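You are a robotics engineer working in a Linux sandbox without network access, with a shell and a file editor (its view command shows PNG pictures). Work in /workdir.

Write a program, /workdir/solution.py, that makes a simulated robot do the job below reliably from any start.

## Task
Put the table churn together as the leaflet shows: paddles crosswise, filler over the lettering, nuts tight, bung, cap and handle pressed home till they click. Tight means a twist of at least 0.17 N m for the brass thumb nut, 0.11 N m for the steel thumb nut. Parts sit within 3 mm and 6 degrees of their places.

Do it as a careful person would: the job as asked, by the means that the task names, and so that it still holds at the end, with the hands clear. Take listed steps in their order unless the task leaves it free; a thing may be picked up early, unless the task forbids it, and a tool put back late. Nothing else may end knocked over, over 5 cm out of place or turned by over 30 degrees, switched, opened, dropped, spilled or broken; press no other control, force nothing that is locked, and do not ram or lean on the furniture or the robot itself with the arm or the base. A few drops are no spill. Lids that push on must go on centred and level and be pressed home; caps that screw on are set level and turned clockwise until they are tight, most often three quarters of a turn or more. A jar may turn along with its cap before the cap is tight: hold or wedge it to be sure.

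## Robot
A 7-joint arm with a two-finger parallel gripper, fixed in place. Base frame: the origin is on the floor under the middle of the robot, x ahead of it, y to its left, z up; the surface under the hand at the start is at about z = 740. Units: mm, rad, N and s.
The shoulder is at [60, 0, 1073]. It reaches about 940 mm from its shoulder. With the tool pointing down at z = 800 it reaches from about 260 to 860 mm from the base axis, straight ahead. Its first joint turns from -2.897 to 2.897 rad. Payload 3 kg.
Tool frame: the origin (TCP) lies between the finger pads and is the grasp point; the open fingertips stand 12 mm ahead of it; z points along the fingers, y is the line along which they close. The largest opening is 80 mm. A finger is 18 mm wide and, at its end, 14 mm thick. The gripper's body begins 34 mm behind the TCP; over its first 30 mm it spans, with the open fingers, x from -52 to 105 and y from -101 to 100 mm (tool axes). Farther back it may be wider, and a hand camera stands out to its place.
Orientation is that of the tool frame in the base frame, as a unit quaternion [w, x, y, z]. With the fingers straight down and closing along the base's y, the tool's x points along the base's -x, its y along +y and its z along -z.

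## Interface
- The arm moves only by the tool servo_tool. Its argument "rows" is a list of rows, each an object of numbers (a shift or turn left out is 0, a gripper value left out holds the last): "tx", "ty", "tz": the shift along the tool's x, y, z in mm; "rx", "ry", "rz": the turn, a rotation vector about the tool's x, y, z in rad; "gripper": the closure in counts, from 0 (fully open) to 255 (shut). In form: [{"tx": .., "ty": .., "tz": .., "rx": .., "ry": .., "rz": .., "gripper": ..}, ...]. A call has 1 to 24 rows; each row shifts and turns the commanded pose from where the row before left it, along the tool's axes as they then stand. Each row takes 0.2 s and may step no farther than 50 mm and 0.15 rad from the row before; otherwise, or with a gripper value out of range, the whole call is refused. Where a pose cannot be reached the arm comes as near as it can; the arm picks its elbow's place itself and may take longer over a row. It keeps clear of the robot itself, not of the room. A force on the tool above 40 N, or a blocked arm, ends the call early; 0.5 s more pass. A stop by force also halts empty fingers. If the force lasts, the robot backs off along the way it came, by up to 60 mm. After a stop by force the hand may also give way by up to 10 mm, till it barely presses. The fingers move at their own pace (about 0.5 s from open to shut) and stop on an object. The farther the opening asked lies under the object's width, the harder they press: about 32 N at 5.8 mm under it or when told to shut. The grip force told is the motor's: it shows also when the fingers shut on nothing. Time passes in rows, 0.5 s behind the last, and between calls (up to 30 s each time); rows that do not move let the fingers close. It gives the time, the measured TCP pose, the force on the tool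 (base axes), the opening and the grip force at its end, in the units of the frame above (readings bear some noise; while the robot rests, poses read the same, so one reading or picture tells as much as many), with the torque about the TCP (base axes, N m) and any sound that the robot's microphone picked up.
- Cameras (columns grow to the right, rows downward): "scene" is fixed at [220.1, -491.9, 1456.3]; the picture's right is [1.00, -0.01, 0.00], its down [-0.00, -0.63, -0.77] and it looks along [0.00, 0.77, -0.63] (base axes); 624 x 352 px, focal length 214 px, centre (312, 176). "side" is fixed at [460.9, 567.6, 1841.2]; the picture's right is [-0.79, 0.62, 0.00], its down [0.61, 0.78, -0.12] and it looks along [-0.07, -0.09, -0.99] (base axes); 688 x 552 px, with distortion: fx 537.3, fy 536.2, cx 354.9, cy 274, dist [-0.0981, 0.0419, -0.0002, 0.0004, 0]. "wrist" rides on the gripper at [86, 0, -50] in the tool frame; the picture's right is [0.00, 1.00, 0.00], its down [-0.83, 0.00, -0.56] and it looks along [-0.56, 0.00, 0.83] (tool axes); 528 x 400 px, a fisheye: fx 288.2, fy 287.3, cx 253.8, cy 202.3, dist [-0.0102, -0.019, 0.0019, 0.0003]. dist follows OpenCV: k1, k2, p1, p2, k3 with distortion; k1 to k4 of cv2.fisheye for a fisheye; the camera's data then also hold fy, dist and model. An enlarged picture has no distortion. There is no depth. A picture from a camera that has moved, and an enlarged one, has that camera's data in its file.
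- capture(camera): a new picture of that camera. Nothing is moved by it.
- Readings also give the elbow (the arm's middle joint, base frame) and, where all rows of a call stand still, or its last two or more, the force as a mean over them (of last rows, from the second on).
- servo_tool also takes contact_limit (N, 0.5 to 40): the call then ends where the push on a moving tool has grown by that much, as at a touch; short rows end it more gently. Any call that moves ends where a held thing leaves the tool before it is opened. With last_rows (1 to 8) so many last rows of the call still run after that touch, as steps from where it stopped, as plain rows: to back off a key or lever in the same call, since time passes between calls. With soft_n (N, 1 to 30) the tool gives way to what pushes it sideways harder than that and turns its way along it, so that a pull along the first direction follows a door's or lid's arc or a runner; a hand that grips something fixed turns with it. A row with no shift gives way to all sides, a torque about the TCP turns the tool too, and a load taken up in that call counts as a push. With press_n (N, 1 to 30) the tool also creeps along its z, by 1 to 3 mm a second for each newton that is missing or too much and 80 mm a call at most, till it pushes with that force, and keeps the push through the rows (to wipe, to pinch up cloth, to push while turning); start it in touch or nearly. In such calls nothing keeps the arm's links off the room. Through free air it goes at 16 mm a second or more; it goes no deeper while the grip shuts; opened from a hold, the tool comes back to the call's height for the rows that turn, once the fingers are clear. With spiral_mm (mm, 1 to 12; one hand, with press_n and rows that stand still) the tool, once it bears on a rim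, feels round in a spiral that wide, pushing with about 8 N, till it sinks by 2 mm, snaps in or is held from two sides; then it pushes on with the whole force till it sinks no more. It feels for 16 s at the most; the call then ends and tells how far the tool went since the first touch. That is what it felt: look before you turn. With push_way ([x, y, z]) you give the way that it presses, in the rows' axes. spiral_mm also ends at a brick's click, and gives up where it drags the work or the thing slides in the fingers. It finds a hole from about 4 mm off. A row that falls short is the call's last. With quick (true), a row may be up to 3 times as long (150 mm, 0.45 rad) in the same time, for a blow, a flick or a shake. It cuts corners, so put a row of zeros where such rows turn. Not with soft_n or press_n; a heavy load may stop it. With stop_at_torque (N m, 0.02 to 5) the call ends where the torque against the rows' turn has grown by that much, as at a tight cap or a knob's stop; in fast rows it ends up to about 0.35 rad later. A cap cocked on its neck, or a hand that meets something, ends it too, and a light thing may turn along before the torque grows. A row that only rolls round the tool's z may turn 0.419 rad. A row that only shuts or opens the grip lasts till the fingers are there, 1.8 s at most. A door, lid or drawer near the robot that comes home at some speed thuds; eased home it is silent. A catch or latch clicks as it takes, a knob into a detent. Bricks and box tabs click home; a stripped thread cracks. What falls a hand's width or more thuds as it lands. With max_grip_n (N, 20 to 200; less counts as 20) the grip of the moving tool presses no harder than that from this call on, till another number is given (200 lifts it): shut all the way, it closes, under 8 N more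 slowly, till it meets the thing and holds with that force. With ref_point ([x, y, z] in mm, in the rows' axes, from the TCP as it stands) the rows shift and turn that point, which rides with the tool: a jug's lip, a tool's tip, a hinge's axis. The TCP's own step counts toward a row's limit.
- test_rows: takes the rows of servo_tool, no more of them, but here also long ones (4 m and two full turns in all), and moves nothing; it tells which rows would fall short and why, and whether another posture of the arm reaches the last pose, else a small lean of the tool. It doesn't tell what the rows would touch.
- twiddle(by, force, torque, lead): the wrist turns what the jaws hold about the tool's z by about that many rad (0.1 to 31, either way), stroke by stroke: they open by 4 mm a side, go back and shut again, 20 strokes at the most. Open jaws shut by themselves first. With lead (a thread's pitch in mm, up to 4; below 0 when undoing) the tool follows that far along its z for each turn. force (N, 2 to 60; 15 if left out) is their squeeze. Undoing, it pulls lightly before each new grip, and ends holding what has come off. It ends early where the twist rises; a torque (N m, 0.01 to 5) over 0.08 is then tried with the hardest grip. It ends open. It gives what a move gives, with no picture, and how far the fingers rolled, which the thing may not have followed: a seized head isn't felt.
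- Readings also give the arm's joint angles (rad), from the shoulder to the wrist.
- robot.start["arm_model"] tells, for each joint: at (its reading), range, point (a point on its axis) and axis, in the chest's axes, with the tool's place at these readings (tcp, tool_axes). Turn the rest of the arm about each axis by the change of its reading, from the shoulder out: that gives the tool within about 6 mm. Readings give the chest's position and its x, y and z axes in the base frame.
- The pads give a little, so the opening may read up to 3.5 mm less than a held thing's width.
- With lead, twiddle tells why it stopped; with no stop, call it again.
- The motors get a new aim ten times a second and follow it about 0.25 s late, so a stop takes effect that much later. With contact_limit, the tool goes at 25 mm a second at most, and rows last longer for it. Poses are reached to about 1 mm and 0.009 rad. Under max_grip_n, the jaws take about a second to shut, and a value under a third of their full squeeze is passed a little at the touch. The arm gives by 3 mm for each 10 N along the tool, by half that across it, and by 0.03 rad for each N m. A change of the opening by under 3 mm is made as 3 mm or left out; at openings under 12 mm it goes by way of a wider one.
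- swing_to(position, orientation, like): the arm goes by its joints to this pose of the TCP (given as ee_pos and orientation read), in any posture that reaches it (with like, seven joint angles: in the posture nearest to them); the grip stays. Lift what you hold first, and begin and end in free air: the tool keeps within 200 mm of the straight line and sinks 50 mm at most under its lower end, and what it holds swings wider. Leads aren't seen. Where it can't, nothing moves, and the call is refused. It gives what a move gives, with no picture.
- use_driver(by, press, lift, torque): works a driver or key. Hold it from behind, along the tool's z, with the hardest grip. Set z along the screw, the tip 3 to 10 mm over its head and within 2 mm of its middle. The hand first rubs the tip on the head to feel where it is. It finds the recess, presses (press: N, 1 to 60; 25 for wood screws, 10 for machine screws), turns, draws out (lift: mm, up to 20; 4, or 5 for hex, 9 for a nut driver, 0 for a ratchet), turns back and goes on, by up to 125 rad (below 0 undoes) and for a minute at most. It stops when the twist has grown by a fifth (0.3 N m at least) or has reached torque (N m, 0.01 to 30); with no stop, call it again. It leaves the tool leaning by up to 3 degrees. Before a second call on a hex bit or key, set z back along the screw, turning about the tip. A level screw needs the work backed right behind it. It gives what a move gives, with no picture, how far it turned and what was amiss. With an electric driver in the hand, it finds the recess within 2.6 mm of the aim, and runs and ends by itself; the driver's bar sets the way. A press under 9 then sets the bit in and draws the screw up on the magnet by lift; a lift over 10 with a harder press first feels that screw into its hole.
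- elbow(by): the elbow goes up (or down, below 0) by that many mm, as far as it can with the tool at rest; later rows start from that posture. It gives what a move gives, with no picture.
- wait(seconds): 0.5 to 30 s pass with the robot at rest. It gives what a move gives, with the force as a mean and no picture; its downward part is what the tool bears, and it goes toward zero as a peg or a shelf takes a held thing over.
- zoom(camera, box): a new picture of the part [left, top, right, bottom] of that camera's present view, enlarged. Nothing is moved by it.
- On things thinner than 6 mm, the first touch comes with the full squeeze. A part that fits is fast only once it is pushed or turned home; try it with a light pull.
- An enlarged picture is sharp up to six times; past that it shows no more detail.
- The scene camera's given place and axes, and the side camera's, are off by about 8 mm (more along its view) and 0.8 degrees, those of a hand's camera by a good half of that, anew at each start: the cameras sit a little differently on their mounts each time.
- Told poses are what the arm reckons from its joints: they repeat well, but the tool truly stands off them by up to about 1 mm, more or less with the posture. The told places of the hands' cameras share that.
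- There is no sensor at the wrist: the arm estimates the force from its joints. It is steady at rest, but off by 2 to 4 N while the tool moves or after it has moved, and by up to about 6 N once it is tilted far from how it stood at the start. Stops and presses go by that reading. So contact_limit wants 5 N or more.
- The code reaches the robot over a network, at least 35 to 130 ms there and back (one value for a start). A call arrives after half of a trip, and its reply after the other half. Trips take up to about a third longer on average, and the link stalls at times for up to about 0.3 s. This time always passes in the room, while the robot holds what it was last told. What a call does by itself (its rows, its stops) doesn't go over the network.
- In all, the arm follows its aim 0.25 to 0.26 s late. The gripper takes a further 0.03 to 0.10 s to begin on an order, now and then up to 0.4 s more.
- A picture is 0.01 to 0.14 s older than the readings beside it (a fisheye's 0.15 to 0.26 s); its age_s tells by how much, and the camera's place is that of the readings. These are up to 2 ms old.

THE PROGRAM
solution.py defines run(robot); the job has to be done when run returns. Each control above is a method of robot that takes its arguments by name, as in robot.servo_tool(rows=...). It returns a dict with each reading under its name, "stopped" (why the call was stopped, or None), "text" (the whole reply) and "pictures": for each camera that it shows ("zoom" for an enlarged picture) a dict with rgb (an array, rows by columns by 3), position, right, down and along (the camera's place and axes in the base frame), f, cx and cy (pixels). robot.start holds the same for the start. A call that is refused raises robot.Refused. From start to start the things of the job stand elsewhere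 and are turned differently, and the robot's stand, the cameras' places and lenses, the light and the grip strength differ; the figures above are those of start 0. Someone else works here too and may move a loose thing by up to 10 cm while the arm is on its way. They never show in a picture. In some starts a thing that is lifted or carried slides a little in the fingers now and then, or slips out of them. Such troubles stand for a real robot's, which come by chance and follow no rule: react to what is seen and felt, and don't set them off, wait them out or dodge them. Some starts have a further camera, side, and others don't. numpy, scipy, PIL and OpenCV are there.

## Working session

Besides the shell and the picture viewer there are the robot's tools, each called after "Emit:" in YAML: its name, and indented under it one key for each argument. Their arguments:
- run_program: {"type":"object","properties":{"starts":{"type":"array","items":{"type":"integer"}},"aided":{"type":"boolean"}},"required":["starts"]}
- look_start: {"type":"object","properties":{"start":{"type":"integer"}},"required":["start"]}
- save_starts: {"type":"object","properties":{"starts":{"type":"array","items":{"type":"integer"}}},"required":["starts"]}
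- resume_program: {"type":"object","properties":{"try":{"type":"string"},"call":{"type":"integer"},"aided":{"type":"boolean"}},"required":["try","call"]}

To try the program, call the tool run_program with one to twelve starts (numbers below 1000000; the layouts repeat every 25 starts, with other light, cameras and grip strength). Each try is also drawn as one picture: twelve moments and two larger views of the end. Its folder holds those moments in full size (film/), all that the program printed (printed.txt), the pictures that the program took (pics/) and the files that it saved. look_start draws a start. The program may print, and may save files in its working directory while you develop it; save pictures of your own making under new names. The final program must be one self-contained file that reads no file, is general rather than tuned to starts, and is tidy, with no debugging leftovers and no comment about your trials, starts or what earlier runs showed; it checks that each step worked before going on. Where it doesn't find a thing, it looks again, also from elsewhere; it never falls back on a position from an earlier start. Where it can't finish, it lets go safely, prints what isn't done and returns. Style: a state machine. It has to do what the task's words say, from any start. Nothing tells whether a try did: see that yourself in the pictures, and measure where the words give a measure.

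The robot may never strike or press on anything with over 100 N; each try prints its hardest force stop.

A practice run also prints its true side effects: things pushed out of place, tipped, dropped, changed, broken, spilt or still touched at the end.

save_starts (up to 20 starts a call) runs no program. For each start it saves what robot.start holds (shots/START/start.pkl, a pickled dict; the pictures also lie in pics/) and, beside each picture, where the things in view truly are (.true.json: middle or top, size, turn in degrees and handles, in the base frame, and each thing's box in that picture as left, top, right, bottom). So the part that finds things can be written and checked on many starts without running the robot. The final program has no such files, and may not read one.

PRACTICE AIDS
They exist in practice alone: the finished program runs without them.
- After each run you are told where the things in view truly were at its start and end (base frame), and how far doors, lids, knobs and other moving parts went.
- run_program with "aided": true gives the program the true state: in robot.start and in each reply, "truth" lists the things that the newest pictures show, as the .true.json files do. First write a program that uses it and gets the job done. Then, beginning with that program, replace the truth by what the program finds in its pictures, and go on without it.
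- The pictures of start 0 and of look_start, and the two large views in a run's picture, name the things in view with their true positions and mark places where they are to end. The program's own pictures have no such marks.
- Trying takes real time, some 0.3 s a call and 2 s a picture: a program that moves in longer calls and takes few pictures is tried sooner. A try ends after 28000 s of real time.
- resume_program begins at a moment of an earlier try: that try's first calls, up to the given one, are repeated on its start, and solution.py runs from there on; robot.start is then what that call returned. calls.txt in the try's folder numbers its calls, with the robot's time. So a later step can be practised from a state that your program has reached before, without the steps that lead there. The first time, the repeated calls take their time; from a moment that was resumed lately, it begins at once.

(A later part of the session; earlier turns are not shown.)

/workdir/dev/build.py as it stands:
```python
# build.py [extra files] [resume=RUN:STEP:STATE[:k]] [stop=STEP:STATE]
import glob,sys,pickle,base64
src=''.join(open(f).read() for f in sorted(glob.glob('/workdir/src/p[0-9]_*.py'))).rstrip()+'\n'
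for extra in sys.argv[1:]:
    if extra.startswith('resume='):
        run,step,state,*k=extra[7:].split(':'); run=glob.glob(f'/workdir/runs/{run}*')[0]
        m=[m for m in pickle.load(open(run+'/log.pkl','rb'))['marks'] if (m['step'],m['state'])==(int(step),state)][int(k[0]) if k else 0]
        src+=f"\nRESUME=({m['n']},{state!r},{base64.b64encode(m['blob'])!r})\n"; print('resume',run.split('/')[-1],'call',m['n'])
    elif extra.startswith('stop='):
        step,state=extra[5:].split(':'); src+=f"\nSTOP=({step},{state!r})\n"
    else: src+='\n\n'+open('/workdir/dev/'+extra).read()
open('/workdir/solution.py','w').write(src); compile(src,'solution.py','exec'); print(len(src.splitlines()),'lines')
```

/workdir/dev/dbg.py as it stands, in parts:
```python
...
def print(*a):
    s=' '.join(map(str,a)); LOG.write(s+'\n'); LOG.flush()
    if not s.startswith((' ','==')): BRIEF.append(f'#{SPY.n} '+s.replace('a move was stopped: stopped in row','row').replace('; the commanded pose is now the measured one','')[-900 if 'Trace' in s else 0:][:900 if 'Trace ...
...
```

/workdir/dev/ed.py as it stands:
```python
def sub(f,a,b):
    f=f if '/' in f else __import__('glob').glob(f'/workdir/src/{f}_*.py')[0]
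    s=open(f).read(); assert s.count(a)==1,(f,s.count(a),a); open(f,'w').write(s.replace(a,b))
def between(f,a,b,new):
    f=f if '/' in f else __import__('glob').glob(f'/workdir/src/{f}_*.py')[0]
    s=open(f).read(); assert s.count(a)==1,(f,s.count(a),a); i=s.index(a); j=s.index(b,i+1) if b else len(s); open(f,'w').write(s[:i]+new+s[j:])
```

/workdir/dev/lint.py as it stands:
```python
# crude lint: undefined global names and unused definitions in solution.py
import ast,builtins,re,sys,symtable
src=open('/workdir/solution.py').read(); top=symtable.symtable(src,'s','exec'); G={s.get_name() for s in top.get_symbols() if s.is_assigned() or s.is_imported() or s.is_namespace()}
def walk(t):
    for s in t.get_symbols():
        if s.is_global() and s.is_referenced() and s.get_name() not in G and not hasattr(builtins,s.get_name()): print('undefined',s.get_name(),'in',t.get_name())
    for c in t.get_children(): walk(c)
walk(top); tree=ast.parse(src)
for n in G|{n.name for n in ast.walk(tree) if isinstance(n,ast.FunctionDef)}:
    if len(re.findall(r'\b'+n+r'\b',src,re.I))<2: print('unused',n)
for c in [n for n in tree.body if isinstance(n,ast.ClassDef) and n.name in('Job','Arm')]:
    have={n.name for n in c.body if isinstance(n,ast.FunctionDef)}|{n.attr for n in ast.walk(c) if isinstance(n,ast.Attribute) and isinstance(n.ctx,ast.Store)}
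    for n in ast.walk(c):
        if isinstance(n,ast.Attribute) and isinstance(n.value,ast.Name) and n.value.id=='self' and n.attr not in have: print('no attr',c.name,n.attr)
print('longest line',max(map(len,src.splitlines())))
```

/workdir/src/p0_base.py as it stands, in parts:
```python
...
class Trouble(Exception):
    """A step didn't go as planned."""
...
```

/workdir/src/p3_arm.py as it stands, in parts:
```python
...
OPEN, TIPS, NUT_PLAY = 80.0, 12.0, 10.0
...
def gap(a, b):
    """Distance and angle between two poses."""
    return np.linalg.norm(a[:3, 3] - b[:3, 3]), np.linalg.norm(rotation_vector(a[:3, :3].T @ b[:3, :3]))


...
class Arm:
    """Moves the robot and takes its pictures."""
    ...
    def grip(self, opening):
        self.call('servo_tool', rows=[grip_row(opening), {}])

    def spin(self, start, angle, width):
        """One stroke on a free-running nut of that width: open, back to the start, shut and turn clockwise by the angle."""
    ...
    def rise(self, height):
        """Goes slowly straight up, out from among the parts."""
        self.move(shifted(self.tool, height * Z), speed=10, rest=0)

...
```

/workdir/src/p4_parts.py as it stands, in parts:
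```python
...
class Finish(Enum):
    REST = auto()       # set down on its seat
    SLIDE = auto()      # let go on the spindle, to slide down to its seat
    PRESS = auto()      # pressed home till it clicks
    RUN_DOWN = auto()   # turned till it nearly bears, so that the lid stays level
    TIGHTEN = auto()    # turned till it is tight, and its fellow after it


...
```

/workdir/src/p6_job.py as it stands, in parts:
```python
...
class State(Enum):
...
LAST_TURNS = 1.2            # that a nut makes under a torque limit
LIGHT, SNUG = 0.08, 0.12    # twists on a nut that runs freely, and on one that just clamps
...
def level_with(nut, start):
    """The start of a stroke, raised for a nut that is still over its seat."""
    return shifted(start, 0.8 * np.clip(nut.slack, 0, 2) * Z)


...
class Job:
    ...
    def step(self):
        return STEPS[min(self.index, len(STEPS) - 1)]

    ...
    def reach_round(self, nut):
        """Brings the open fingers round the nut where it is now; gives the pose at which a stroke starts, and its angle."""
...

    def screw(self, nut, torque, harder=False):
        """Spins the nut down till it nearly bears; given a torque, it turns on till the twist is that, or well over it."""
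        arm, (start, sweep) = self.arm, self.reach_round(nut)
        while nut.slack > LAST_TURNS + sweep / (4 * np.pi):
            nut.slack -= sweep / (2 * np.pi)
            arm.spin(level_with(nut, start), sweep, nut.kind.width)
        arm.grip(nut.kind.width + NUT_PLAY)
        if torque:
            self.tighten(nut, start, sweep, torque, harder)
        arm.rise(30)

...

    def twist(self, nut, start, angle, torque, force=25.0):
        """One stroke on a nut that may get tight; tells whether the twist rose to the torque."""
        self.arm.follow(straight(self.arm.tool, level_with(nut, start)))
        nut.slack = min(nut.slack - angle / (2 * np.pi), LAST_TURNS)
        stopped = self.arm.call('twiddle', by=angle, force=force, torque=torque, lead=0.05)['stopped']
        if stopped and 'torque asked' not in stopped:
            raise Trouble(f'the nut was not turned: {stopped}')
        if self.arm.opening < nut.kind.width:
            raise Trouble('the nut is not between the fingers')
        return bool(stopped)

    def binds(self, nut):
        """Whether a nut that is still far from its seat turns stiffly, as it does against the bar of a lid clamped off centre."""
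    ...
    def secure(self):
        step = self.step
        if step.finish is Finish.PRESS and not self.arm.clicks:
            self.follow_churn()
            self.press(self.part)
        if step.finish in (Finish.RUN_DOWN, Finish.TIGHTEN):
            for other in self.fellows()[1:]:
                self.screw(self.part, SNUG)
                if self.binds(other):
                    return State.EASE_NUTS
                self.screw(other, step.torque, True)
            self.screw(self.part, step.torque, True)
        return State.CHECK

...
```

Emit:
resume_program:
  try: "043_start116"
  call: 425
  aided: true

```text
start 116: the program ran to its end; ended at 1577 s after 175 calls; force stops 0; side effects: none; picture: runs/052_start116/film.png
truly, at the start (base frame, mm): churn crock middle [573.0, 452.0, 804.0], turned 106.0 degrees; churn spindle middle [486.0, 615.0, 821.0], turned -19.0 degrees; churn paddle middle [279.0, 690.0, 752.0], turned 78.0 degrees; churn paddle middle [135.0, 599.0, 752.0], turned 96.0 degrees; paddle collar middle [424.0, 535.0, 747.0], turned -175.0 degrees; churn lid middle [716.0, 193.0, 767.0], turned 179.0 degrees; churn pinion middle [381.0, 635.0, 750.0], turned -104.0 degrees; crank wheel middle [600.0, 45.0, 760.0], turned -99.0 degrees; brass thumb nut middle [166.0, 699.0, 747.0], turned -61.0 degrees; brass thumb nut middle [569.0, 131.0, 747.0], turned -113.0 degrees; spindle cap middle [435.0, 722.0, 748.0], turned 78.0 degrees; steel thumb nut middle [790.0, 74.0, 746.0], turned 71.0 degrees; crank handle middle [491.0, 301.0, 750.0], turned -88.0 degrees; filler bung middle [326.0, 495.0, 752.0], turned -120.0 degrees
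truly, at the end (base frame, mm): churn crock middle [594.0, 468.0, 804.0], turned 85.0 degrees; churn lid middle [594.0, 468.0, 867.0], turned 85.0 degrees; churn pinion middle [381.0, 635.0, 750.0], turned -104.0 degrees; crank wheel middle [600.0, 45.0, 760.0], turned -99.0 degrees; brass thumb nut middle [587.0, 390.0, 859.0], turned -138.0 degrees; brass thumb nut middle [601.0, 545.0, 859.0], turned -74.0 degrees; spindle cap middle [435.0, 722.0, 748.0], turned 78.0 degrees; steel thumb nut middle [790.0, 74.0, 746.0], turned 71.0 degrees; crank handle middle [491.0, 301.0, 750.0], turned -88.0 degrees; filler bung middle [326.0, 495.0, 752.0], turned -120.0 degrees; table churn leaflet middle [746.0, 633.0, 873.0], turned -50.0 degrees; spindle holder middle [488.0, 618.0, 749.0], turned -34.0 degrees
State.SECURE [0.0, 1.2]
by1.8 tq0.14 z874.2 r0.035 n2 11.6s ue asked for  [585.0, 373.0, 859.0] -139.0
by1.1 tq0.08 z876.3 r0.035 n2 11.1s ue asked for  [605.0, 529.0, 860.0] -133.0
State.EASE_NUTS [0.0, 1.02]
State.SECURE [0.6, 1.2]
by1.8 tq0.14 z876.4 r1.798 n2 7.2s -  [586.0, 385.0, 859.0] -42.0
by1.8 tq0.14 z873.8 r1.117 n3 13.9s ue asked for  [586.0, 385.0, 859.0] -142.0
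by1.1 tq0.08 z877.1 r1.1 n2 7.2s -  [606.0, 541.0, 860.0] 11.0
by1.8 tq0.20 z875.7 r1.798 n2 7.2s -  [604.0, 543.0, 860.0] -88.0
by1.8 tq0.20 z875.8 r1.798 n2 7.2s -  [604.0, 543.0, 860.0] 169.0
by1.8 tq0.20 z875.7 r1.798 n2 7.5s -  [603.0, 543.0, 859.0] 66.0
by1.8 tq0.20 z875.8 r1.798 n2 9.0s -  [604.0, 543.0, 859.0] -22.0
by1.8 tq0.20 z875.6 r1.798 n2 7.8s -  [604.0, 543.0, 859.0] -49.0
by1.8 tq0.20 z875.8 r0.209 n2 11.5s ue asked for  [604.0, 543.0, 859.0] -52.0
by1.8 tq0.25 z875.0 r0.314 n2 12.4s ue asked for  [603.0, 543.0, 859.0] -61.0
by1.8 tq0.20 z874.8 r0.035 n2 11.1s ue asked for  [587.0, 388.0, 859.0] -140.0
by1.8 tq0.25 z874.2 r0.035 n2 11.7s ue asked for  [587.0, 388.0, 859.0] -140.0
extra
by1.8 tq0.17 z874.9 r0.035 n2 11.5s ue asked for  [586.0, 388.0, 859.0] -140.0
by1.8 tq0.20 z874.9 r0.035 n2 11.0s ue asked for  [586.0, 389.0, 859.0] -139.0
by1.8 tq0.25 z875.0 r0.14 n2 11.4s ue asked for  [585.0, 389.0, 859.0] -139.0
by1.8 tq0.25 z874.5 r0.035 n2 12.0s ue asked for  [586.0, 388.0, 859.0] -138.0
by1.8 tq0.30 z874.7 r0.035 n2 12.0s ue asked for  [585.0, 389.0, 859.0] -139.0
by1.9 tq0.17 z874.2 r0.035 n2 11.4s ue asked for  [601.0, 545.0, 859.0] -68.0
by1.9 tq0.20 z874.3 r0.017 n2 11.3s ue asked for  [601.0, 545.0, 859.0] -71.0
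by1.9 tq0.25 z874.7 r0.017 n2 11.7s ue asked for  [601.0, 545.0, 859.0] -73.0
by1.9 tq0.25 z874.4 r0.035 n2 11.6s ue asked for  [601.0, 545.0, 859.0] -74.0
by1.9 tq0.30 z874.5 r0.035 n2 11.6s ue asked for  [601.0, 545.0, 859.0] -74.0
```

```bash
cd /workdir; cat runs/052_start116/printed.txt | head -30
```

```text
State.SECURE [0.0, 1.2]
by1.8 tq0.14 z874.2 r0.035 n2 11.6s ue asked for  [585.0, 373.0, 859.0] -139.0
by1.1 tq0.08 z876.3 r0.035 n2 11.1s ue asked for  [605.0, 529.0, 860.0] -133.0
State.EASE_NUTS [0.0, 1.02]
State.SECURE [0.6, 1.2]
by1.8 tq0.14 z876.4 r1.798 n2 7.2s -  [586.0, 385.0, 859.0] -42.0
by1.8 tq0.14 z873.8 r1.117 n3 13.9s ue asked for  [586.0, 385.0, 859.0] -142.0
by1.1 tq0.08 z877.1 r1.1 n2 7.2s -  [606.0, 541.0, 860.0] 11.0
by1.8 tq0.20 z875.7 r1.798 n2 7.2s -  [604.0, 543.0, 860.0] -88.0
by1.8 tq0.20 z875.8 r1.798 n2 7.2s -  [604.0, 543.0, 860.0] 169.0
by1.8 tq0.20 z875.7 r1.798 n2 7.5s -  [603.0, 543.0, 859.0] 66.0
by1.8 tq0.20 z875.8 r1.798 n2 9.0s -  [604.0, 543.0, 859.0] -22.0
by1.8 tq0.20 z875.6 r1.798 n2 7.8s -  [604.0, 543.0, 859.0] -49.0
by1.8 tq0.20 z875.8 r0.209 n2 11.5s ue asked for  [604.0, 543.0, 859.0] -52.0
by1.8 tq0.25 z875.0 r0.314 n2 12.4s ue asked for  [603.0, 543.0, 859.0] -61.0
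by1.8 tq0.20 z874.8 r0.035 n2 11.1s ue asked for  [587.0, 388.0, 859.0] -140.0
by1.8 tq0.25 z874.2 r0.035 n2 11.7s ue asked for  [587.0, 388.0, 859.0] -140.0
extra
by1.8 tq0.17 z874.9 r0.035 n2 11.5s ue asked for  [586.0, 388.0, 859.0] -140.0
by1.8 tq0.20 z874.9 r0.035 n2 11.0s ue asked for  [586.0, 389.0, 859.0] -139.0
by1.8 tq0.25 z875.0 r0.14 n2 11.4s ue asked for  [585.0, 389.0, 859.0] -139.0
by1.8 tq0.25 z874.5 r0.035 n2 12.0s ue asked for  [586.0, 388.0, 859.0] -138.0
by1.8 tq0.30 z874.7 r0.035 n2 12.0s ue asked for  [585.0, 389.0, 859.0] -139.0
by1.9 tq0.17 z874.2 r0.035 n2 11.4s ue asked for  [601.0, 545.0, 859.0] -68.0
by1.9 tq0.20 z874.3 r0.017 n2 11.3s ue asked for  [601.0, 545.0, 859.0] -71.0
by1.9 tq0.25 z874.7 r0.017 n2 11.7s ue asked for  [601.0, 545.0, 859.0] -73.0
by1.9 tq0.25 z874.4 r0.035 n2 11.6s ue asked for  [601.0, 545.0, 859.0] -74.0
by1.9 tq0.30 z874.5 r0.035 n2 11.6s ue asked for  [601.0, 545.0, 859.0] -74.0
```

```bash
cd /workdir/dev; python3 - <<'E'
from ed import *
between('p6','    def screw(self, nut, torque, harder=False):','    def twist(self, nut, start, angle, torque, force=25.0):','''    def screw(self, nut, torque, harder=2):
        """Spins the nut down till it nearly bears and, given a torque, turns it tighter than that."""
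        arm, (start, sweep) = self.arm, self.reach_round(nut)
        while nut.slack > LAST_TURNS + sweep / (4 * np.pi):
            nut.slack -= sweep / (2 * np.pi)
            arm.spin(level_with(nut, start), sweep, nut.kind.width)
        arm.grip(nut.kind.width + NUT_PLAY)
        if torque:
            self.tighten(nut, start, sweep, torque, harder)
        arm.rise(30)

    def tighten(self, nut, start, sweep, torque, harder):
        """Strokes till the twist passes the torque, then so many harder ones; a hand that is drawn aside is set anew."""
        tight = False
        for _ in range(round(2 * np.pi * 4 / sweep)):
            if gap(self.arm.tool, start)[0] > 4:
                self.arm.rise(30)
                start, sweep = self.reach_round(nut)
            if tight:
                harder -= 1
                self.twist(nut, start, sweep, 1.45 * torque, 60.0)
            elif tight := self.twist(nut, start, sweep, 1.15 * torque):
                nut.slack = 0.0
            if tight and not harder:
                return
        raise Trouble('the nut does not get tight')

''')
sub('p6',"""        nut.slack = min(nut.slack - angle / (2 * np.pi), LAST_TURNS)
""","""        nut.slack = max(nut.slack - angle / (2 * np.pi), 0.0)
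""")
sub('p6','''                self.screw(self.part, SNUG)
                if self.binds(other):
                    return State.EASE_NUTS
                self.screw(other, step.torque, True)
            self.screw(self.part, step.torque, True)
''','''                self.screw(self.part, SNUG, harder=0)
                if self.binds(other):
                    print(f'{step.name}: the other nut binds')
                    return State.EASE_NUTS
                self.screw(other, step.torque)
            self.screw(self.part, step.torque)
''')
sub('p4',"    TIGHTEN = auto()    # turned till it is tight, and its fellow after it","    TIGHTEN = auto()    # turned till it is tight, as is its fellow")
E
cat > nuts.py <<'E'
_call=Arm.call
def call_(self,control,**k):
    t0=self.reply.get('time_s',0); r=_call(self,control,**k)
    if control=='twiddle':
        SPY.capture(camera='wrist')
        nut=min([x for x in SPY.truth if 'nut' in x['name']],key=lambda x:np.linalg.norm(np.array(x['centre'])-self.tool[:3,3]),default=None)
        lid=[x for x in SPY.truth if 'lid' in x['name']]
        print(f"   TW by{k['by']:.1f} tq{k['torque']:.2f} z{r['ee_pos'][2]} r{r['fingers rolled']:.2f} {r['time_s']-t0:.1f}s",'STOP' if r['stopped'] else '-',r.get('heard') or '',nut and (nut['name'][0],nut['centre'][2],nut['yaw']),lid and lid[0]['yaw'])
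    elif control=='servo_tool' and len(k['rows'])>9 and sum('gripper' in x for x in k['rows'])==2: print(f"   SP z{r['ee_pos'][2]} Fz{r['wrist_force'][2]} w{r['grip_width']}")
    return r
Arm.call=call_
E
python3 build.py; python3 lint.py; python3 build.py dbg.py nuts.py; sed -n '/def stroke/,/def press/p' ../src/p6_job.py
```

```text
2196 lines
longest line 143
2343 lines
    def stroke(self, nut):
        """The tool poses along the longest clockwise turn that the open fingers can make round the nut.

        Round a brass nut, one finger stays over the lid's bar, so that it cannot catch on the bar's corners.
        """
        lid, cloud, runs = self.on_churn(LID), self.cloud(nut), [[]]
        height = max(nut.place[2] + 4.5, lid.place[2] + BAR_TOP + 4) + TIPS
        for twist in np.arange(3.3, -1.8, -0.1):
            tool = pointing_down((*nut.place[:2], height), bearing(nut.place) + twist)
            in_line = nut.kind is not BRASS_NUT or abs(tool[:3, 1] @ lid.frame[:3, 0]) > 0.58
            free = in_line and in_reach(tool) and clearance(tool, nut.kind.width + 14, cloud) > 3
            runs.append(runs[-1][-20:] + [tool] if free else [])
        best = max(runs, key=lambda run: 30 * len(run) - sum(awkwardness(tool) for tool in run) / 10)
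        if len(best) < 4:
            raise Trouble('there is no room to turn the nut')
        return best

    def reach_round(self, nut):
        """Brings the open fingers round the nut where it is now; gives the pose at which a stroke starts, and its angle."""
        self.follow_churn()
        arm, tools = self.arm, self.stroke(nut)
        start, inward = tools[0], self.on_churn(LID).place - nut.place
        entry = max(tools, key=lambda tool: abs(tool[:3, 1] @ inward)) if nut.kind is BRASS_NUT else start
        arm.grip(nut.kind.width + NUT_PLAY)
        self.go(shifted(entry, 30 * Z))
        arm.move(entry, speed=8)
        if nut.kind is BRASS_NUT:
            if not arm.feel(shifted(entry, -8 * Z), 5, 0.6):
                raise Trouble("the lid's bar is not felt")
            start = shifted(start, (arm.tool[2, 3] + 0.9 - start[2, 3]) * Z)
            arm.move(pose(start[:3, 3], entry[:3, :3]))
        return start, 0.1 * (len(tools) - 1)

    def screw(self, nut, torque, harder=2):
        """Spins the nut down till it nearly bears and, given a torque, turns it tighter than that."""
        arm, (start, sweep) = self.arm, self.reach_round(nut)
        while nut.slack > LAST_TURNS + sweep / (4 * np.pi):
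            nut.slack -= sweep / (2 * np.pi)
            arm.spin(level_with(nut, start), sweep, nut.kind.width)
        arm.grip(nut.kind.width + NUT_PLAY)
        if torque:
            self.tighten(nut, start, sweep, torque, harder)
        arm.rise(30)

    def tighten(self, nut, start, sweep, torque, harder):
        """Strokes till the twist passes the torque, then so many harder ones; a hand that is drawn aside is set anew."""
        tight = False
        for _ in range(round(2 * np.pi * 4 / sweep)):
            if gap(self.arm.tool, start)[0] > 4:
                self.arm.rise(30)
                start, sweep = self.reach_round(nut)
            if tight:
                harder -= 1
                self.twist(nut, start, sweep, 1.45 * torque, 60.0)
            elif tight := self.twist(nut, start, sweep, 1.15 * torque):
                nut.slack = 0.0
            if tight and not harder:
                return
        raise Trouble('the nut does not get tight')

    def twist(self, nut, start, angle, torque, force=25.0):
        """One stroke on a nut that may get tight; tells whether the twist rose to the torque."""
        self.arm.follow(straight(self.arm.tool, level_with(nut, start)))
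        nut.slack = max(nut.slack - angle / (2 * np.pi), 0.0)
        stopped = self.arm.call('twiddle', by=angle, force=force, torque=torque, lead=0.05)['stopped']
        if stopped and 'torque asked' not in stopped:
            raise Trouble(f'the nut was not turned: {stopped}')
        if self.arm.opening < nut.kind.width:
            raise Trouble('the nut is not between the fingers')
        return bool(stopped)

    def binds(self, nut):
        """Whether a nut that is still far from its seat turns stiffly, as it does against the bar of a lid clamped off centre."""
        if nut.slack < 1:
            return False
        start, sweep = self.reach_round(nut)
        stiff = self.twist(nut, start, min(sweep, 1.1), LIGHT)
        self.arm.rise(30)
        return stiff

    def press(self, part):
```

Emit:
run_program:
  starts: [114,115,116,106,109,117]
  aided: true

```text
start 114: the program ran to its end; ended at 1776 s after 751 calls; force stops 0; side effects: none; picture: runs/053_start114/film.png
truly, at the start (base frame, mm): churn crock middle [614.0, 395.0, 804.0], turned -119.0 degrees; churn spindle middle [502.0, 584.0, 821.0], turned 4.0 degrees; churn paddle middle [447.0, 493.0, 752.0], turned 109.0 degrees; churn paddle middle [254.0, 508.0, 752.0], turned 60.0 degrees; paddle collar middle [451.0, 657.0, 747.0], turned 106.0 degrees; churn lid middle [808.0, 217.0, 767.0], turned -52.0 degrees; churn pinion middle [395.0, 290.0, 750.0], turned 0.0 degrees; crank wheel middle [632.0, 168.0, 760.0], turned 106.0 degrees; brass thumb nut middle [485.0, 712.0, 747.0], turned 104.0 degrees; brass thumb nut middle [512.0, 282.0, 747.0], turned -2.0 degrees; spindle cap middle [412.0, 439.0, 748.0], turned -169.0 degrees; steel thumb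 nut middle [689.0, 107.0, 746.0], turned -92.0 degrees; crank handle middle [428.0, 224.0, 750.0], turned 91.0 degrees; filler bung middle [669.0, 260.0, 752.0], turned 147.0 degrees
truly, at the end (base frame, mm): churn crock middle [614.0, 394.0, 804.0], turned -119.0 degrees; churn spindle middle [614.0, 394.0, 824.0], turned -29.0 degrees; churn paddle middle [614.0, 394.0, 820.0], turned -29.0 degrees; churn paddle middle [614.0, 394.0, 782.0], turned 61.0 degrees; paddle collar middle [614.0, 393.0, 801.0], turned 107.0 degrees; churn lid middle [614.0, 394.0, 867.0], turned -119.0 degrees; churn pinion middle [614.0, 394.0, 872.0], turned 61.0 degrees; crank wheel middle [653.0, 371.0, 882.0], turned 177.0 degrees; brass thumb nut middle [652.0, 462.0, 859.0], turned 122.0 degrees; brass thumb nut middle [576.0, 326.0, 859.0], turned -10.0 degrees; spindle cap middle [614.0, 394.0, 897.0], turned 177.0 degrees; steel thumb nut middle [654.0, 371.0, 889.0], turned -99.0 degrees; crank handle middle [626.0, 373.0, 907.0], turned 43.0 degrees; filler bung middle [582.0, 412.0, 852.0], turned 13.0 degrees; table churn leaflet middle [771.0, 570.0, 873.0], turned -39.0 degrees; spindle holder middle [502.0, 587.0, 749.0], turned -11.0 degrees
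#222 lid: the seat is out of reach
#751 The churn is put together. wall=2297 rss=350

start 115: the program ran to its end; ended at 1774 s after 732 calls; force stops 0; side effects: none; picture: runs/053_start115/film.png
truly, at the start (base frame, mm): churn crock middle [502.0, 399.0, 804.0], turned -78.0 degrees; churn spindle middle [426.0, 583.0, 821.0], turned -34.0 degrees; churn paddle middle [398.0, 750.0, 752.0], turned -87.0 degrees; churn paddle middle [205.0, 606.0, 752.0], turned -50.0 degrees; paddle collar middle [495.0, 220.0, 747.0], turned 62.0 degrees; churn lid middle [915.0, 106.0, 767.0], turned 74.0 degrees; churn pinion middle [320.0, 363.0, 750.0], turned 127.0 degrees; crank wheel middle [648.0, 255.0, 760.0], turned -138.0 degrees; brass thumb nut middle [403.0, 506.0, 747.0], turned 148.0 degrees; brass thumb nut middle [639.0, 81.0, 747.0], turned -49.0 degrees; spindle cap middle [157.0, 543.0, 748.0], turned -107.0 degrees; steel thumb nut middle [813.0, 238.0, 746.0], turned -15.0 degrees; crank handle middle [661.0, 163.0, 750.0], turned -24.0 degrees; filler bung middle [675.0, 457.0, 752.0], turned -150.0 degrees
truly, at the end (base frame, mm): churn crock middle [501.0, 398.0, 804.0], turned -77.0 degrees; churn spindle middle [501.0, 398.0, 824.0], turned 13.0 degrees; churn paddle middle [501.0, 398.0, 820.0], turned -167.0 degrees; churn paddle middle [501.0, 398.0, 782.0], turned -77.0 degrees; paddle collar middle [501.0, 398.0, 801.0], turned 91.0 degrees; churn lid middle [501.0, 399.0, 867.0], turned -77.0 degrees; churn pinion middle [501.0, 398.0, 872.0], turned 103.0 degrees; crank wheel middle [545.0, 409.0, 882.0], turned -133.0 degrees; brass thumb nut middle [484.0, 474.0, 859.0], turned -125.0 degrees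; brass thumb nut middle [518.0, 322.0, 859.0], turned 11.0 degrees; spindle cap middle [501.0, 398.0, 897.0], turned -154.0 degrees; steel thumb nut middle [546.0, 409.0, 889.0], turned 8.0 degrees; crank handle middle [526.0, 389.0, 907.0], turned -133.0 degrees; filler bung middle [465.0, 390.0, 852.0], turned 163.0 degrees; spindle holder middle [429.0, 586.0, 749.0], turned -49.0 degrees; table churn leaflet middle [712.0, 677.0, 873.0], turned -48.0 degrees
#732 The churn is put together. wall=2297 rss=339

start 116: the program ran to its end; ended at 1883 s after 798 calls; force stops 0; side effects: none; picture: runs/053_start116/film.png
truly, at the start (base frame, mm): churn crock middle [573.0, 452.0, 804.0], turned 106.0 degrees; churn spindle middle [486.0, 615.0, 821.0], turned -19.0 degrees; churn paddle middle [279.0, 690.0, 752.0], turned 78.0 degrees; churn paddle middle [135.0, 599.0, 752.0], turned 96.0 degrees; paddle collar middle [424.0, 535.0, 747.0], turned -175.0 degrees; churn lid middle [716.0, 193.0, 767.0], turned 179.0 degrees; churn pinion middle [381.0, 635.0, 750.0], turned -104.0 degrees; crank wheel middle [600.0, 45.0, 760.0], turned -99.0 degrees; brass thumb nut middle [166.0, 699.0, 747.0], turned -61.0 degrees; brass thumb nut middle [569.0, 131.0, 747.0], turned -113.0 degrees; spindle cap middle [435.0, 722.0, 748.0], turned 78.0 degrees; steel thumb nut middle [790.0, 74.0, 746.0], turned 71.0 degrees; crank handle middle [491.0, 301.0, 750.0], turned -88.0 degrees; filler bung middle [326.0, 495.0, 752.0], turned -120.0 degrees
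truly, at the end (base frame, mm): churn crock middle [572.0, 448.0, 804.0], turned 103.0 degrees; churn spindle middle [572.0, 448.0, 824.0], turned 12.0 degrees; churn paddle middle [571.0, 448.0, 820.0], turned 13.0 degrees; churn paddle middle [572.0, 448.0, 782.0], turned 103.0 degrees; paddle collar middle [572.0, 448.0, 801.0], turned 133.0 degrees; churn lid middle [573.0, 448.0, 867.0], turned 103.0 degrees; churn pinion middle [572.0, 448.0, 872.0], turned -168.0 degrees; crank wheel middle [528.0, 438.0, 882.0], turned 39.0 degrees; brass thumb nut middle [589.0, 372.0, 859.0], turned -87.0 degrees; brass thumb nut middle [555.0, 524.0, 859.0], turned -56.0 degrees; spindle cap middle [571.0, 448.0, 897.0], turned 115.0 degrees; steel thumb nut middle [528.0, 438.0, 889.0], turned 103.0 degrees; crank handle middle [549.0, 455.0, 907.0], turned -110.0 degrees; filler bung middle [609.0, 456.0, 852.0], turned 162.0 degrees; spindle holder middle [488.0, 617.0, 749.0], turned -34.0 degrees; table churn leaflet middle [746.0, 633.0, 873.0], turned -50.0 degrees
#117 first paddle: the part is not where it was seen
#798 The churn is put together. wall=2410 rss=330

start 106: the program ran to its end; ended at 1844 s after 765 calls; force stops 0; side effects: none; picture: runs/053_start106/film.png
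truly, at the start (base frame, mm): churn crock middle [425.0, 477.0, 804.0], turned 24.0 degrees; churn spindle middle [315.0, 613.0, 821.0], turned -40.0 degrees; churn paddle middle [69.0, 646.0, 752.0], turned -160.0 degrees; churn paddle middle [199.0, 459.0, 752.0], turned -112.0 degrees; paddle collar middle [291.0, 391.0, 747.0], turned 159.0 degrees; churn lid middle [751.0, 291.0, 767.0], turned 70.0 degrees; churn pinion middle [88.0, 536.0, 750.0], turned -87.0 degrees; crank wheel middle [545.0, 332.0, 760.0], turned -19.0 degrees; brass thumb nut middle [247.0, 654.0, 747.0], turned 97.0 degrees; brass thumb nut middle [280.0, 537.0, 747.0], turned -99.0 degrees; spindle cap middle [193.0, 557.0, 748.0], turned -138.0 degrees; steel thumb nut middle [436.0, 273.0, 746.0], turned -123.0 degrees; crank handle middle [537.0, 110.0, 750.0], turned 174.0 degrees; filler bung middle [373.0, 283.0, 752.0], turned -165.0 degrees
truly, at the end (base frame, mm): churn crock middle [424.0, 474.0, 804.0], turned 28.0 degrees; churn spindle middle [423.0, 474.0, 824.0], turned -62.0 degrees; churn paddle middle [423.0, 473.0, 820.0], turned 118.0 degrees; churn paddle middle [424.0, 474.0, 782.0], turned -151.0 degrees; paddle collar middle [424.0, 473.0, 801.0], turned 174.0 degrees; churn lid middle [424.0, 474.0, 867.0], turned 27.0 degrees; churn pinion middle [424.0, 474.0, 872.0], turned -62.0 degrees; crank wheel middle [403.0, 514.0, 882.0], turned -29.0 degrees; brass thumb nut middle [355.0, 438.0, 859.0], turned -18.0 degrees; brass thumb nut middle [493.0, 510.0, 859.0], turned -75.0 degrees; spindle cap middle [423.0, 474.0, 897.0], turned -170.0 degrees; steel thumb nut middle [403.0, 515.0, 889.0], turned -50.0 degrees; crank handle middle [427.0, 501.0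, 907.0], turned -60.0 degrees; filler bung middle [441.0, 441.0, 852.0], turned -108.0 degrees; table churn leaflet middle [613.0, 672.0, 873.0], turned -40.0 degrees; spindle holder middle [319.0, 615.0, 749.0], turned -55.0 degrees
#214 lid: the part is not where it was seen
#765 The churn is put together. wall=2342 rss=330

start 109: the program ran to its end; ended at 1848 s after 789 calls; force stops 0; side effects: none; picture: runs/053_start109/film.png
truly, at the start (base frame, mm): churn crock middle [543.0, 291.0, 804.0], turned -144.0 degrees; churn spindle middle [549.0, 556.0, 821.0], turned -7.0 degrees; churn paddle middle [191.0, 542.0, 752.0], turned -138.0 degrees; churn paddle middle [309.0, 491.0, 752.0], turned 98.0 degrees; paddle collar middle [621.0, 513.0, 747.0], turned 58.0 degrees; churn lid middle [848.0, 296.0, 767.0], turned 71.0 degrees; churn pinion middle [439.0, 667.0, 750.0], turned -77.0 degrees; crank wheel middle [711.0, 158.0, 760.0], turned -109.0 degrees; brass thumb nut middle [369.0, 547.0, 747.0], turned -2.0 degrees; brass thumb nut middle [703.0, 372.0, 747.0], turned 155.0 degrees; spindle cap middle [405.0, 569.0, 748.0], turned -47.0 degrees; steel thumb nut middle [450.0, 196.0, 746.0], turned -47.0 degrees; crank handle middle [724.0, 14.0, 750.0], turned 114.0 degrees; filler bung middle [672.0, 49.0, 752.0], turned 84.0 degrees
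truly, at the end (base frame, mm): churn crock middle [545.0, 291.0, 804.0], turned -143.0 degrees; churn spindle middle [545.0, 291.0, 824.0], turned -54.0 degrees; churn paddle middle [544.0, 291.0, 820.0], turned -53.0 degrees; churn paddle middle [544.0, 291.0, 782.0], turned 37.0 degrees; paddle collar middle [544.0, 291.0, 801.0], turned 65.0 degrees; churn lid middle [545.0, 292.0, 867.0], turned -143.0 degrees; churn pinion middle [545.0, 291.0, 872.0], turned -54.0 degrees; crank wheel middle [572.0, 255.0, 882.0], turned 162.0 degrees; brass thumb nut middle [483.0, 244.0, 859.0], turned -66.0 degrees; brass thumb nut middle [608.0, 337.0, 859.0], turned 119.0 degrees; spindle cap middle [545.0, 291.0, 897.0], turned -70.0 degrees; steel thumb nut middle [572.0, 255.0, 889.0], turned -84.0 degrees; crank handle middle [546.0, 263.0, 907.0], turned -18.0 degrees; filler bung middle [523.0, 321.0, 852.0], turned -180.0 degrees; spindle holder middle [550.0, 559.0, 749.0], turned -22.0 degrees
#143 collar: the part is not where it was seen
#789 The churn is put together. wall=2337 rss=346

start 117: the program ran to its end; ended at 2142 s after 874 calls; force stops 0; side effects: none; picture: runs/053_start117/film.png
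truly, at the start (base frame, mm): churn crock middle [593.0, 382.0, 804.0], turned -42.0 degrees; churn spindle middle [602.0, 579.0, 821.0], turned -57.0 degrees; churn paddle middle [515.0, 499.0, 752.0], turned 52.0 degrees; churn paddle middle [246.0, 642.0, 752.0], turned 24.0 degrees; paddle collar middle [623.0, 173.0, 747.0], turned 130.0 degrees; churn lid middle [843.0, 311.0, 767.0], turned -33.0 degrees; churn pinion middle [676.0, 460.0, 750.0], turned 106.0 degrees; crank wheel middle [697.0, 107.0, 760.0], turned -152.0 degrees; brass thumb nut middle [449.0, 295.0, 747.0], turned -65.0 degrees; brass thumb nut middle [865.0, 126.0, 747.0], turned -111.0 degrees; spindle cap middle [402.0, 698.0, 748.0], turned 143.0 degrees; steel thumb nut middle [712.0, 265.0, 746.0], turned -83.0 degrees; crank handle middle [726.0, 5.0, 750.0], turned -165.0 degrees; filler bung middle [565.0, 188.0, 752.0], turned -164.0 degrees
truly, at the end (base frame, mm): churn crock middle [454.0, 403.0, 804.0], turned -41.0 degrees; churn spindle middle [454.0, 403.0, 824.0], turned -131.0 degrees; churn paddle middle [455.0, 403.0, 820.0], turned 49.0 degrees; churn paddle middle [454.0, 404.0, 782.0], turned 139.0 degrees; paddle collar middle [454.0, 403.0, 801.0], turned 149.0 degrees; churn lid middle [454.0, 403.0, 867.0], turned -41.0 degrees; churn pinion middle [454.0, 403.0, 872.0], turned 139.0 degrees; crank wheel middle [484.0, 438.0, 882.0], turned -106.0 degrees; brass thumb nut middle [513.0, 352.0, 859.0], turned 64.0 degrees; brass thumb nut middle [395.0, 455.0, 859.0], turned 65.0 degrees; spindle cap middle [454.0, 403.0, 897.0], turned 118.0 degrees; steel thumb nut middle [484.0, 438.0, 889.0], turned -61.0 degrees; crank handle middle [477.0, 412.0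, 907.0], turned 108.0 degrees; filler bung middle [430.0, 375.0, 852.0], turned -160.0 degrees; spindle holder middle [606.0, 580.0, 749.0], turned -72.0 degrees; table churn leaflet middle [822.0, 621.0, 873.0], turned -46.0 degrees
#223 lid: there is no way to take the part and mount it
#669 wheel: the part is not where it was seen
#874 The churn is put together. wall=2573 rss=340
```

```bash
cd /workdir/dev; python3 build.py; python3 lint.py; cp ../solution.py clean_v2.py; wc -l ../solution.py; ls /workdir/runs | tail -20
```

```text
2196 lines
longest line 143
2196 ../solution.py
043_start113
043_start114
043_start115
043_start116
043_start117
044_start115
045_start115
046_start114
047_start114
048_start114
049_start114
050_start114
051_start116
052_start116
053_start106
053_start109
053_start114
053_start115
053_start116
053_start117
```

```bash
cd /workdir/runs; ls 053_start114; grep -il crack 053_*/*.txt; grep -h "TW\|SP" 053_start114/log.txt | cut -c1-170 | head -70
```

```text
calls.txt
f0006_other.jpg
f0082_crock.jpg
f0087_spindle.jpg
f0094_crock.jpg
f0096_spindle.jpg
f0097_crock.jpg
f0107_crock.jpg
f0110_spindle.jpg
f0112_spindle.jpg
f0117_paddle.jpg
f0124_crock.jpg
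f0124_spindle.jpg
f0126_paddle.jpg
f0127_crock.jpg
f0127_spindle.jpg
f0139_crock.jpg
f0141_paddle.jpg
f0141_spindle.jpg
f0143_paddle.jpg
f0143_spindle.jpg
f0148_collar.jpg
f0155_crock.jpg
f0155_spindle.jpg
f0157_collar.jpg
f0158_crock.jpg
f0158_spindle.jpg
f0170_crock.jpg
f0173_collar.jpg
f0173_spindle.jpg
f0175_collar.jpg
f0175_spindle.jpg
f0180_paddle.jpg
f0188_crock.jpg
f0188_spindle.jpg
f0190_paddle.jpg
f0191_crock.jpg
f0191_spindle.jpg
f0203_crock.jpg
f0206_paddle.jpg
f0206_spindle.jpg
f0208_paddle.jpg
f0208_spindle.jpg
f0210_paddle.jpg
f0210_spindle.jpg
f0212_paddle.jpg
f0212_spindle.jpg
f0218_lid.jpg
f0229_lid.jpg
f0238_crock.jpg
f0244_lid.jpg
f0253_crock.jpg
f0253_spindle.jpg
f0255_lid.jpg
f0256_crock.jpg
f0256_spindle.jpg
f0271_lid.jpg
f0274_lid.jpg
f0276_lid.jpg
f0281_brass.jpg
f0288_lid.jpg
f0290_brass.jpg
f0291_lid.jpg
f0300_lid.jpg
f0328_lid.jpg
f0331_brass.jpg
f0333_brass.jpg
f0337_brass.jpg
f0344_brass.jpg
f0354_brass.jpg
f0361_lid.jpg
f0363_brass.jpg
f0364_lid.jpg
f0373_lid.jpg
f0416_lid.jpg
f0429_lid.jpg
f0459_lid.jpg
f0479_lid.jpg
f0482_brass.jpg
f0484_brass.jpg
f0487_brass.jpg
f0491_brass.jpg
f0496_bung.jpg
f0505_lid.jpg
f0507_bung.jpg
f0508_lid.jpg
f0519_lid.jpg
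f0522_bung.jpg
f0524_bung.jpg
f0528_pinion.jpg
f0535_lid.jpg
f0535_spindle.jpg
f0537_pinion.jpg
f0538_lid.jpg
f0538_spindle.jpg
f0549_lid.jpg
f0552_pinion.jpg
f0554_pinion.jpg
f0559_cap.jpg
f0566_lid.jpg
f0566_spindle.jpg
f0568_cap.jpg
f0569_lid.jpg
f0569_spindle.jpg
f0580_cap.jpg
f0580_lid.jpg
f0582_cap.jpg
f0584_cap.jpg
f0589_wheel.jpg
f0596_lid.jpg
f0599_wheel.jpg
f0600_lid.jpg
f0610_cap.jpg
f0610_lid.jpg
f0613_wheel.jpg
f0615_wheel.jpg
f0621_steel.jpg
f0628_lid.jpg
f0630_steel.jpg
f0631_lid.jpg
f0640_lid.jpg
f0688_cap.jpg
f0688_lid.jpg
f0690_steel.jpg
f0692_steel.jpg
f0696_handle.jpg
f0699_handle.jpg
f0707_handle.jpg
f0716_handle.jpg
f0723_lid.jpg
f0723_wheel.jpg
f0725_handle.jpg
f0726_lid.jpg
f0726_wheel.jpg
f0737_cap.jpg
f0737_lid.jpg
f0740_handle.jpg
f0742_handle.jpg
film
film.png
log.pkl
log.txt
map0039.png
map0069.png
p0031.jpg
p0034.jpg
p0037.jpg
p0039.jpg
p0041.jpg
p0044.jpg
p0046.jpg
p0048.jpg
p0050.jpg
p0053.jpg
p0056.jpg
p0059.jpg
p0063.jpg
p0065.jpg
p0069.jpg
pics
printed.txt
solution.py
   SP z876.4 Fz-0.2 w21.8
   SP z876.8 Fz0.5 w22.0
   SP z876.8 Fz0.3 w21.8
   SP z877.3 Fz0.8 w21.5
   SP z876.3 Fz-0.5 w22.0
   SP z877.5 Fz0.9 w21.5
   SP z876.6 Fz-0.4 w21.8
   SP z876.8 Fz0.6 w21.2
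   SP z876.8 Fz-0.2 w21.8
   SP z876.9 Fz-0.8 w21.5
   SP z877.2 Fz0.0 w21.5
   SP z876.6 Fz0.8 w21.5
   SP z877.0 Fz0.0 w21.2
   SP z876.9 Fz1.0 w21.5
   SP z876.8 Fz1.0 w21.2
   SP z876.2 Fz-0.9 w21.5
   SP z876.6 Fz0.1 w21.2
   SP z877.4 Fz-0.1 w22.0
   SP z876.1 Fz-0.8 w21.8
   SP z877.5 Fz0.1 w21.5
   SP z877.2 Fz-0.6 w21.8
   SP z876.2 Fz0.0 w21.5
   SP z877.1 Fz0.1 w21.8
   SP z877.1 Fz-0.6 w21.2
   SP z877.0 Fz-0.3 w21.8
   SP z876.6 Fz-0.2 w21.5
   SP z876.8 Fz0.2 w21.5
   SP z876.8 Fz0.0 w21.5
   SP z878.1 Fz0.8 w21.2
   SP z875.8 Fz-1.2 w21.8
   SP z877.1 Fz-0.7 w21.2
   SP z877.2 Fz-0.2 w21.5
   SP z876.7 Fz-0.5 w21.2
   SP z876.2 Fz0.5 w21.5
   TW by1.8 tq0.14 z876.1 r1.80 7.2s -  ('b', 860.0, 108.0) -119.0
   TW by1.8 tq0.14 z876.0 r1.80 7.2s -  ('b', 860.0, 6.0) -119.0
   TW by1.8 tq0.14 z876.1 r1.80 7.4s -  ('b', 859.0, -97.0) -119.0
   TW by1.8 tq0.14 z876.4 r1.80 7.2s -  ('b', 859.0, 160.0) -119.0
   TW by1.8 tq0.14 z874.9 r1.08 16.4s STOP  ('b', 859.0, 120.0) -119.0
   TW by1.1 tq0.08 z877.7 r1.10 8.1s -  ('b', 860.0, -8.0) -118.0
   TW by1.8 tq0.20 z876.0 r1.80 7.1s -  ('b', 860.0, -110.0) -118.0
   TW by1.8 tq0.20 z875.6 r1.80 7.4s -  ('b', 859.0, 147.0) -118.0
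   TW by1.8 tq0.20 z876.3 r1.80 7.1s -  ('b', 859.0, 44.0) -118.0
   TW by1.8 tq0.20 z875.6 r1.06 15.6s STOP  ('b', 859.0, 3.0) -118.0
   TW by1.8 tq0.25 z875.9 r0.38 13.2s STOP  ('b', 859.0, -5.0) -118.0
   TW by1.8 tq0.25 z876.3 r0.04 12.2s STOP  ('b', 859.0, -9.0) -118.0
   TW by1.8 tq0.20 z875.2 r0.38 12.2s STOP  ('b', 859.0, 123.0) -118.0
   TW by1.8 tq0.25 z874.6 r0.38 12.7s STOP  ('b', 859.0, 123.0) -118.0
   TW by1.8 tq0.25 z874.4 r0.37 12.7s STOP  ('b', 859.0, 123.0) -118.0
   SP z901.4 Fz-0.4 w19.7
   SP z901.0 Fz0.1 w20.0
   SP z903.0 Fz1.5 w20.0
   SP z900.3 Fz-0.4 w20.0
   SP z901.3 Fz0.4 w20.0
   SP z901.4 Fz-0.2 w19.7
   SP z901.8 Fz0.7 w19.7
   SP z900.8 Fz0.3 w19.7
   SP z901.8 Fz-0.6 w20.0
   SP z901.0 Fz-0.1 w20.0
   SP z901.6 Fz-0.6 w20.0
   SP z901.6 Fz0.2 w20.0
   SP z901.4 Fz-0.5 w19.7
   SP z900.8 Fz-0.4 w19.7
   SP z902.9 Fz0.9 w19.7
   SP z900.6 Fz0.4 w19.7
   SP z900.9 Fz-0.1 w20.0
   SP z901.3 Fz-0.7 w20.0
   SP z901.6 Fz0.2 w20.0
   SP z900.3 Fz-0.2 w20.0
   SP z901.2 Fz-0.3 w19.7
```

```bash
cd /workdir; grep -n "dbg\|debug\|truth\|open(\|imwrite\|pickle" solution.py | head -20; grep -n "print(" solution.py
```

```text
1124:def footprint(thing):
1334:                print(f'{self.step.name}: {trouble}')
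1687:        self.identify(self.table.patches() + [footprint(t) for t in gone if not self.table.cover(t.cloud).any()])
1730:            print(f'{self.step.name}: the part does not come to stand well')
2057:                    print(f'{step.name}: the other nut binds')
2191:        print(f'Not done: {", ".join(undone)}.' if undone else 'The churn is put together.')
```

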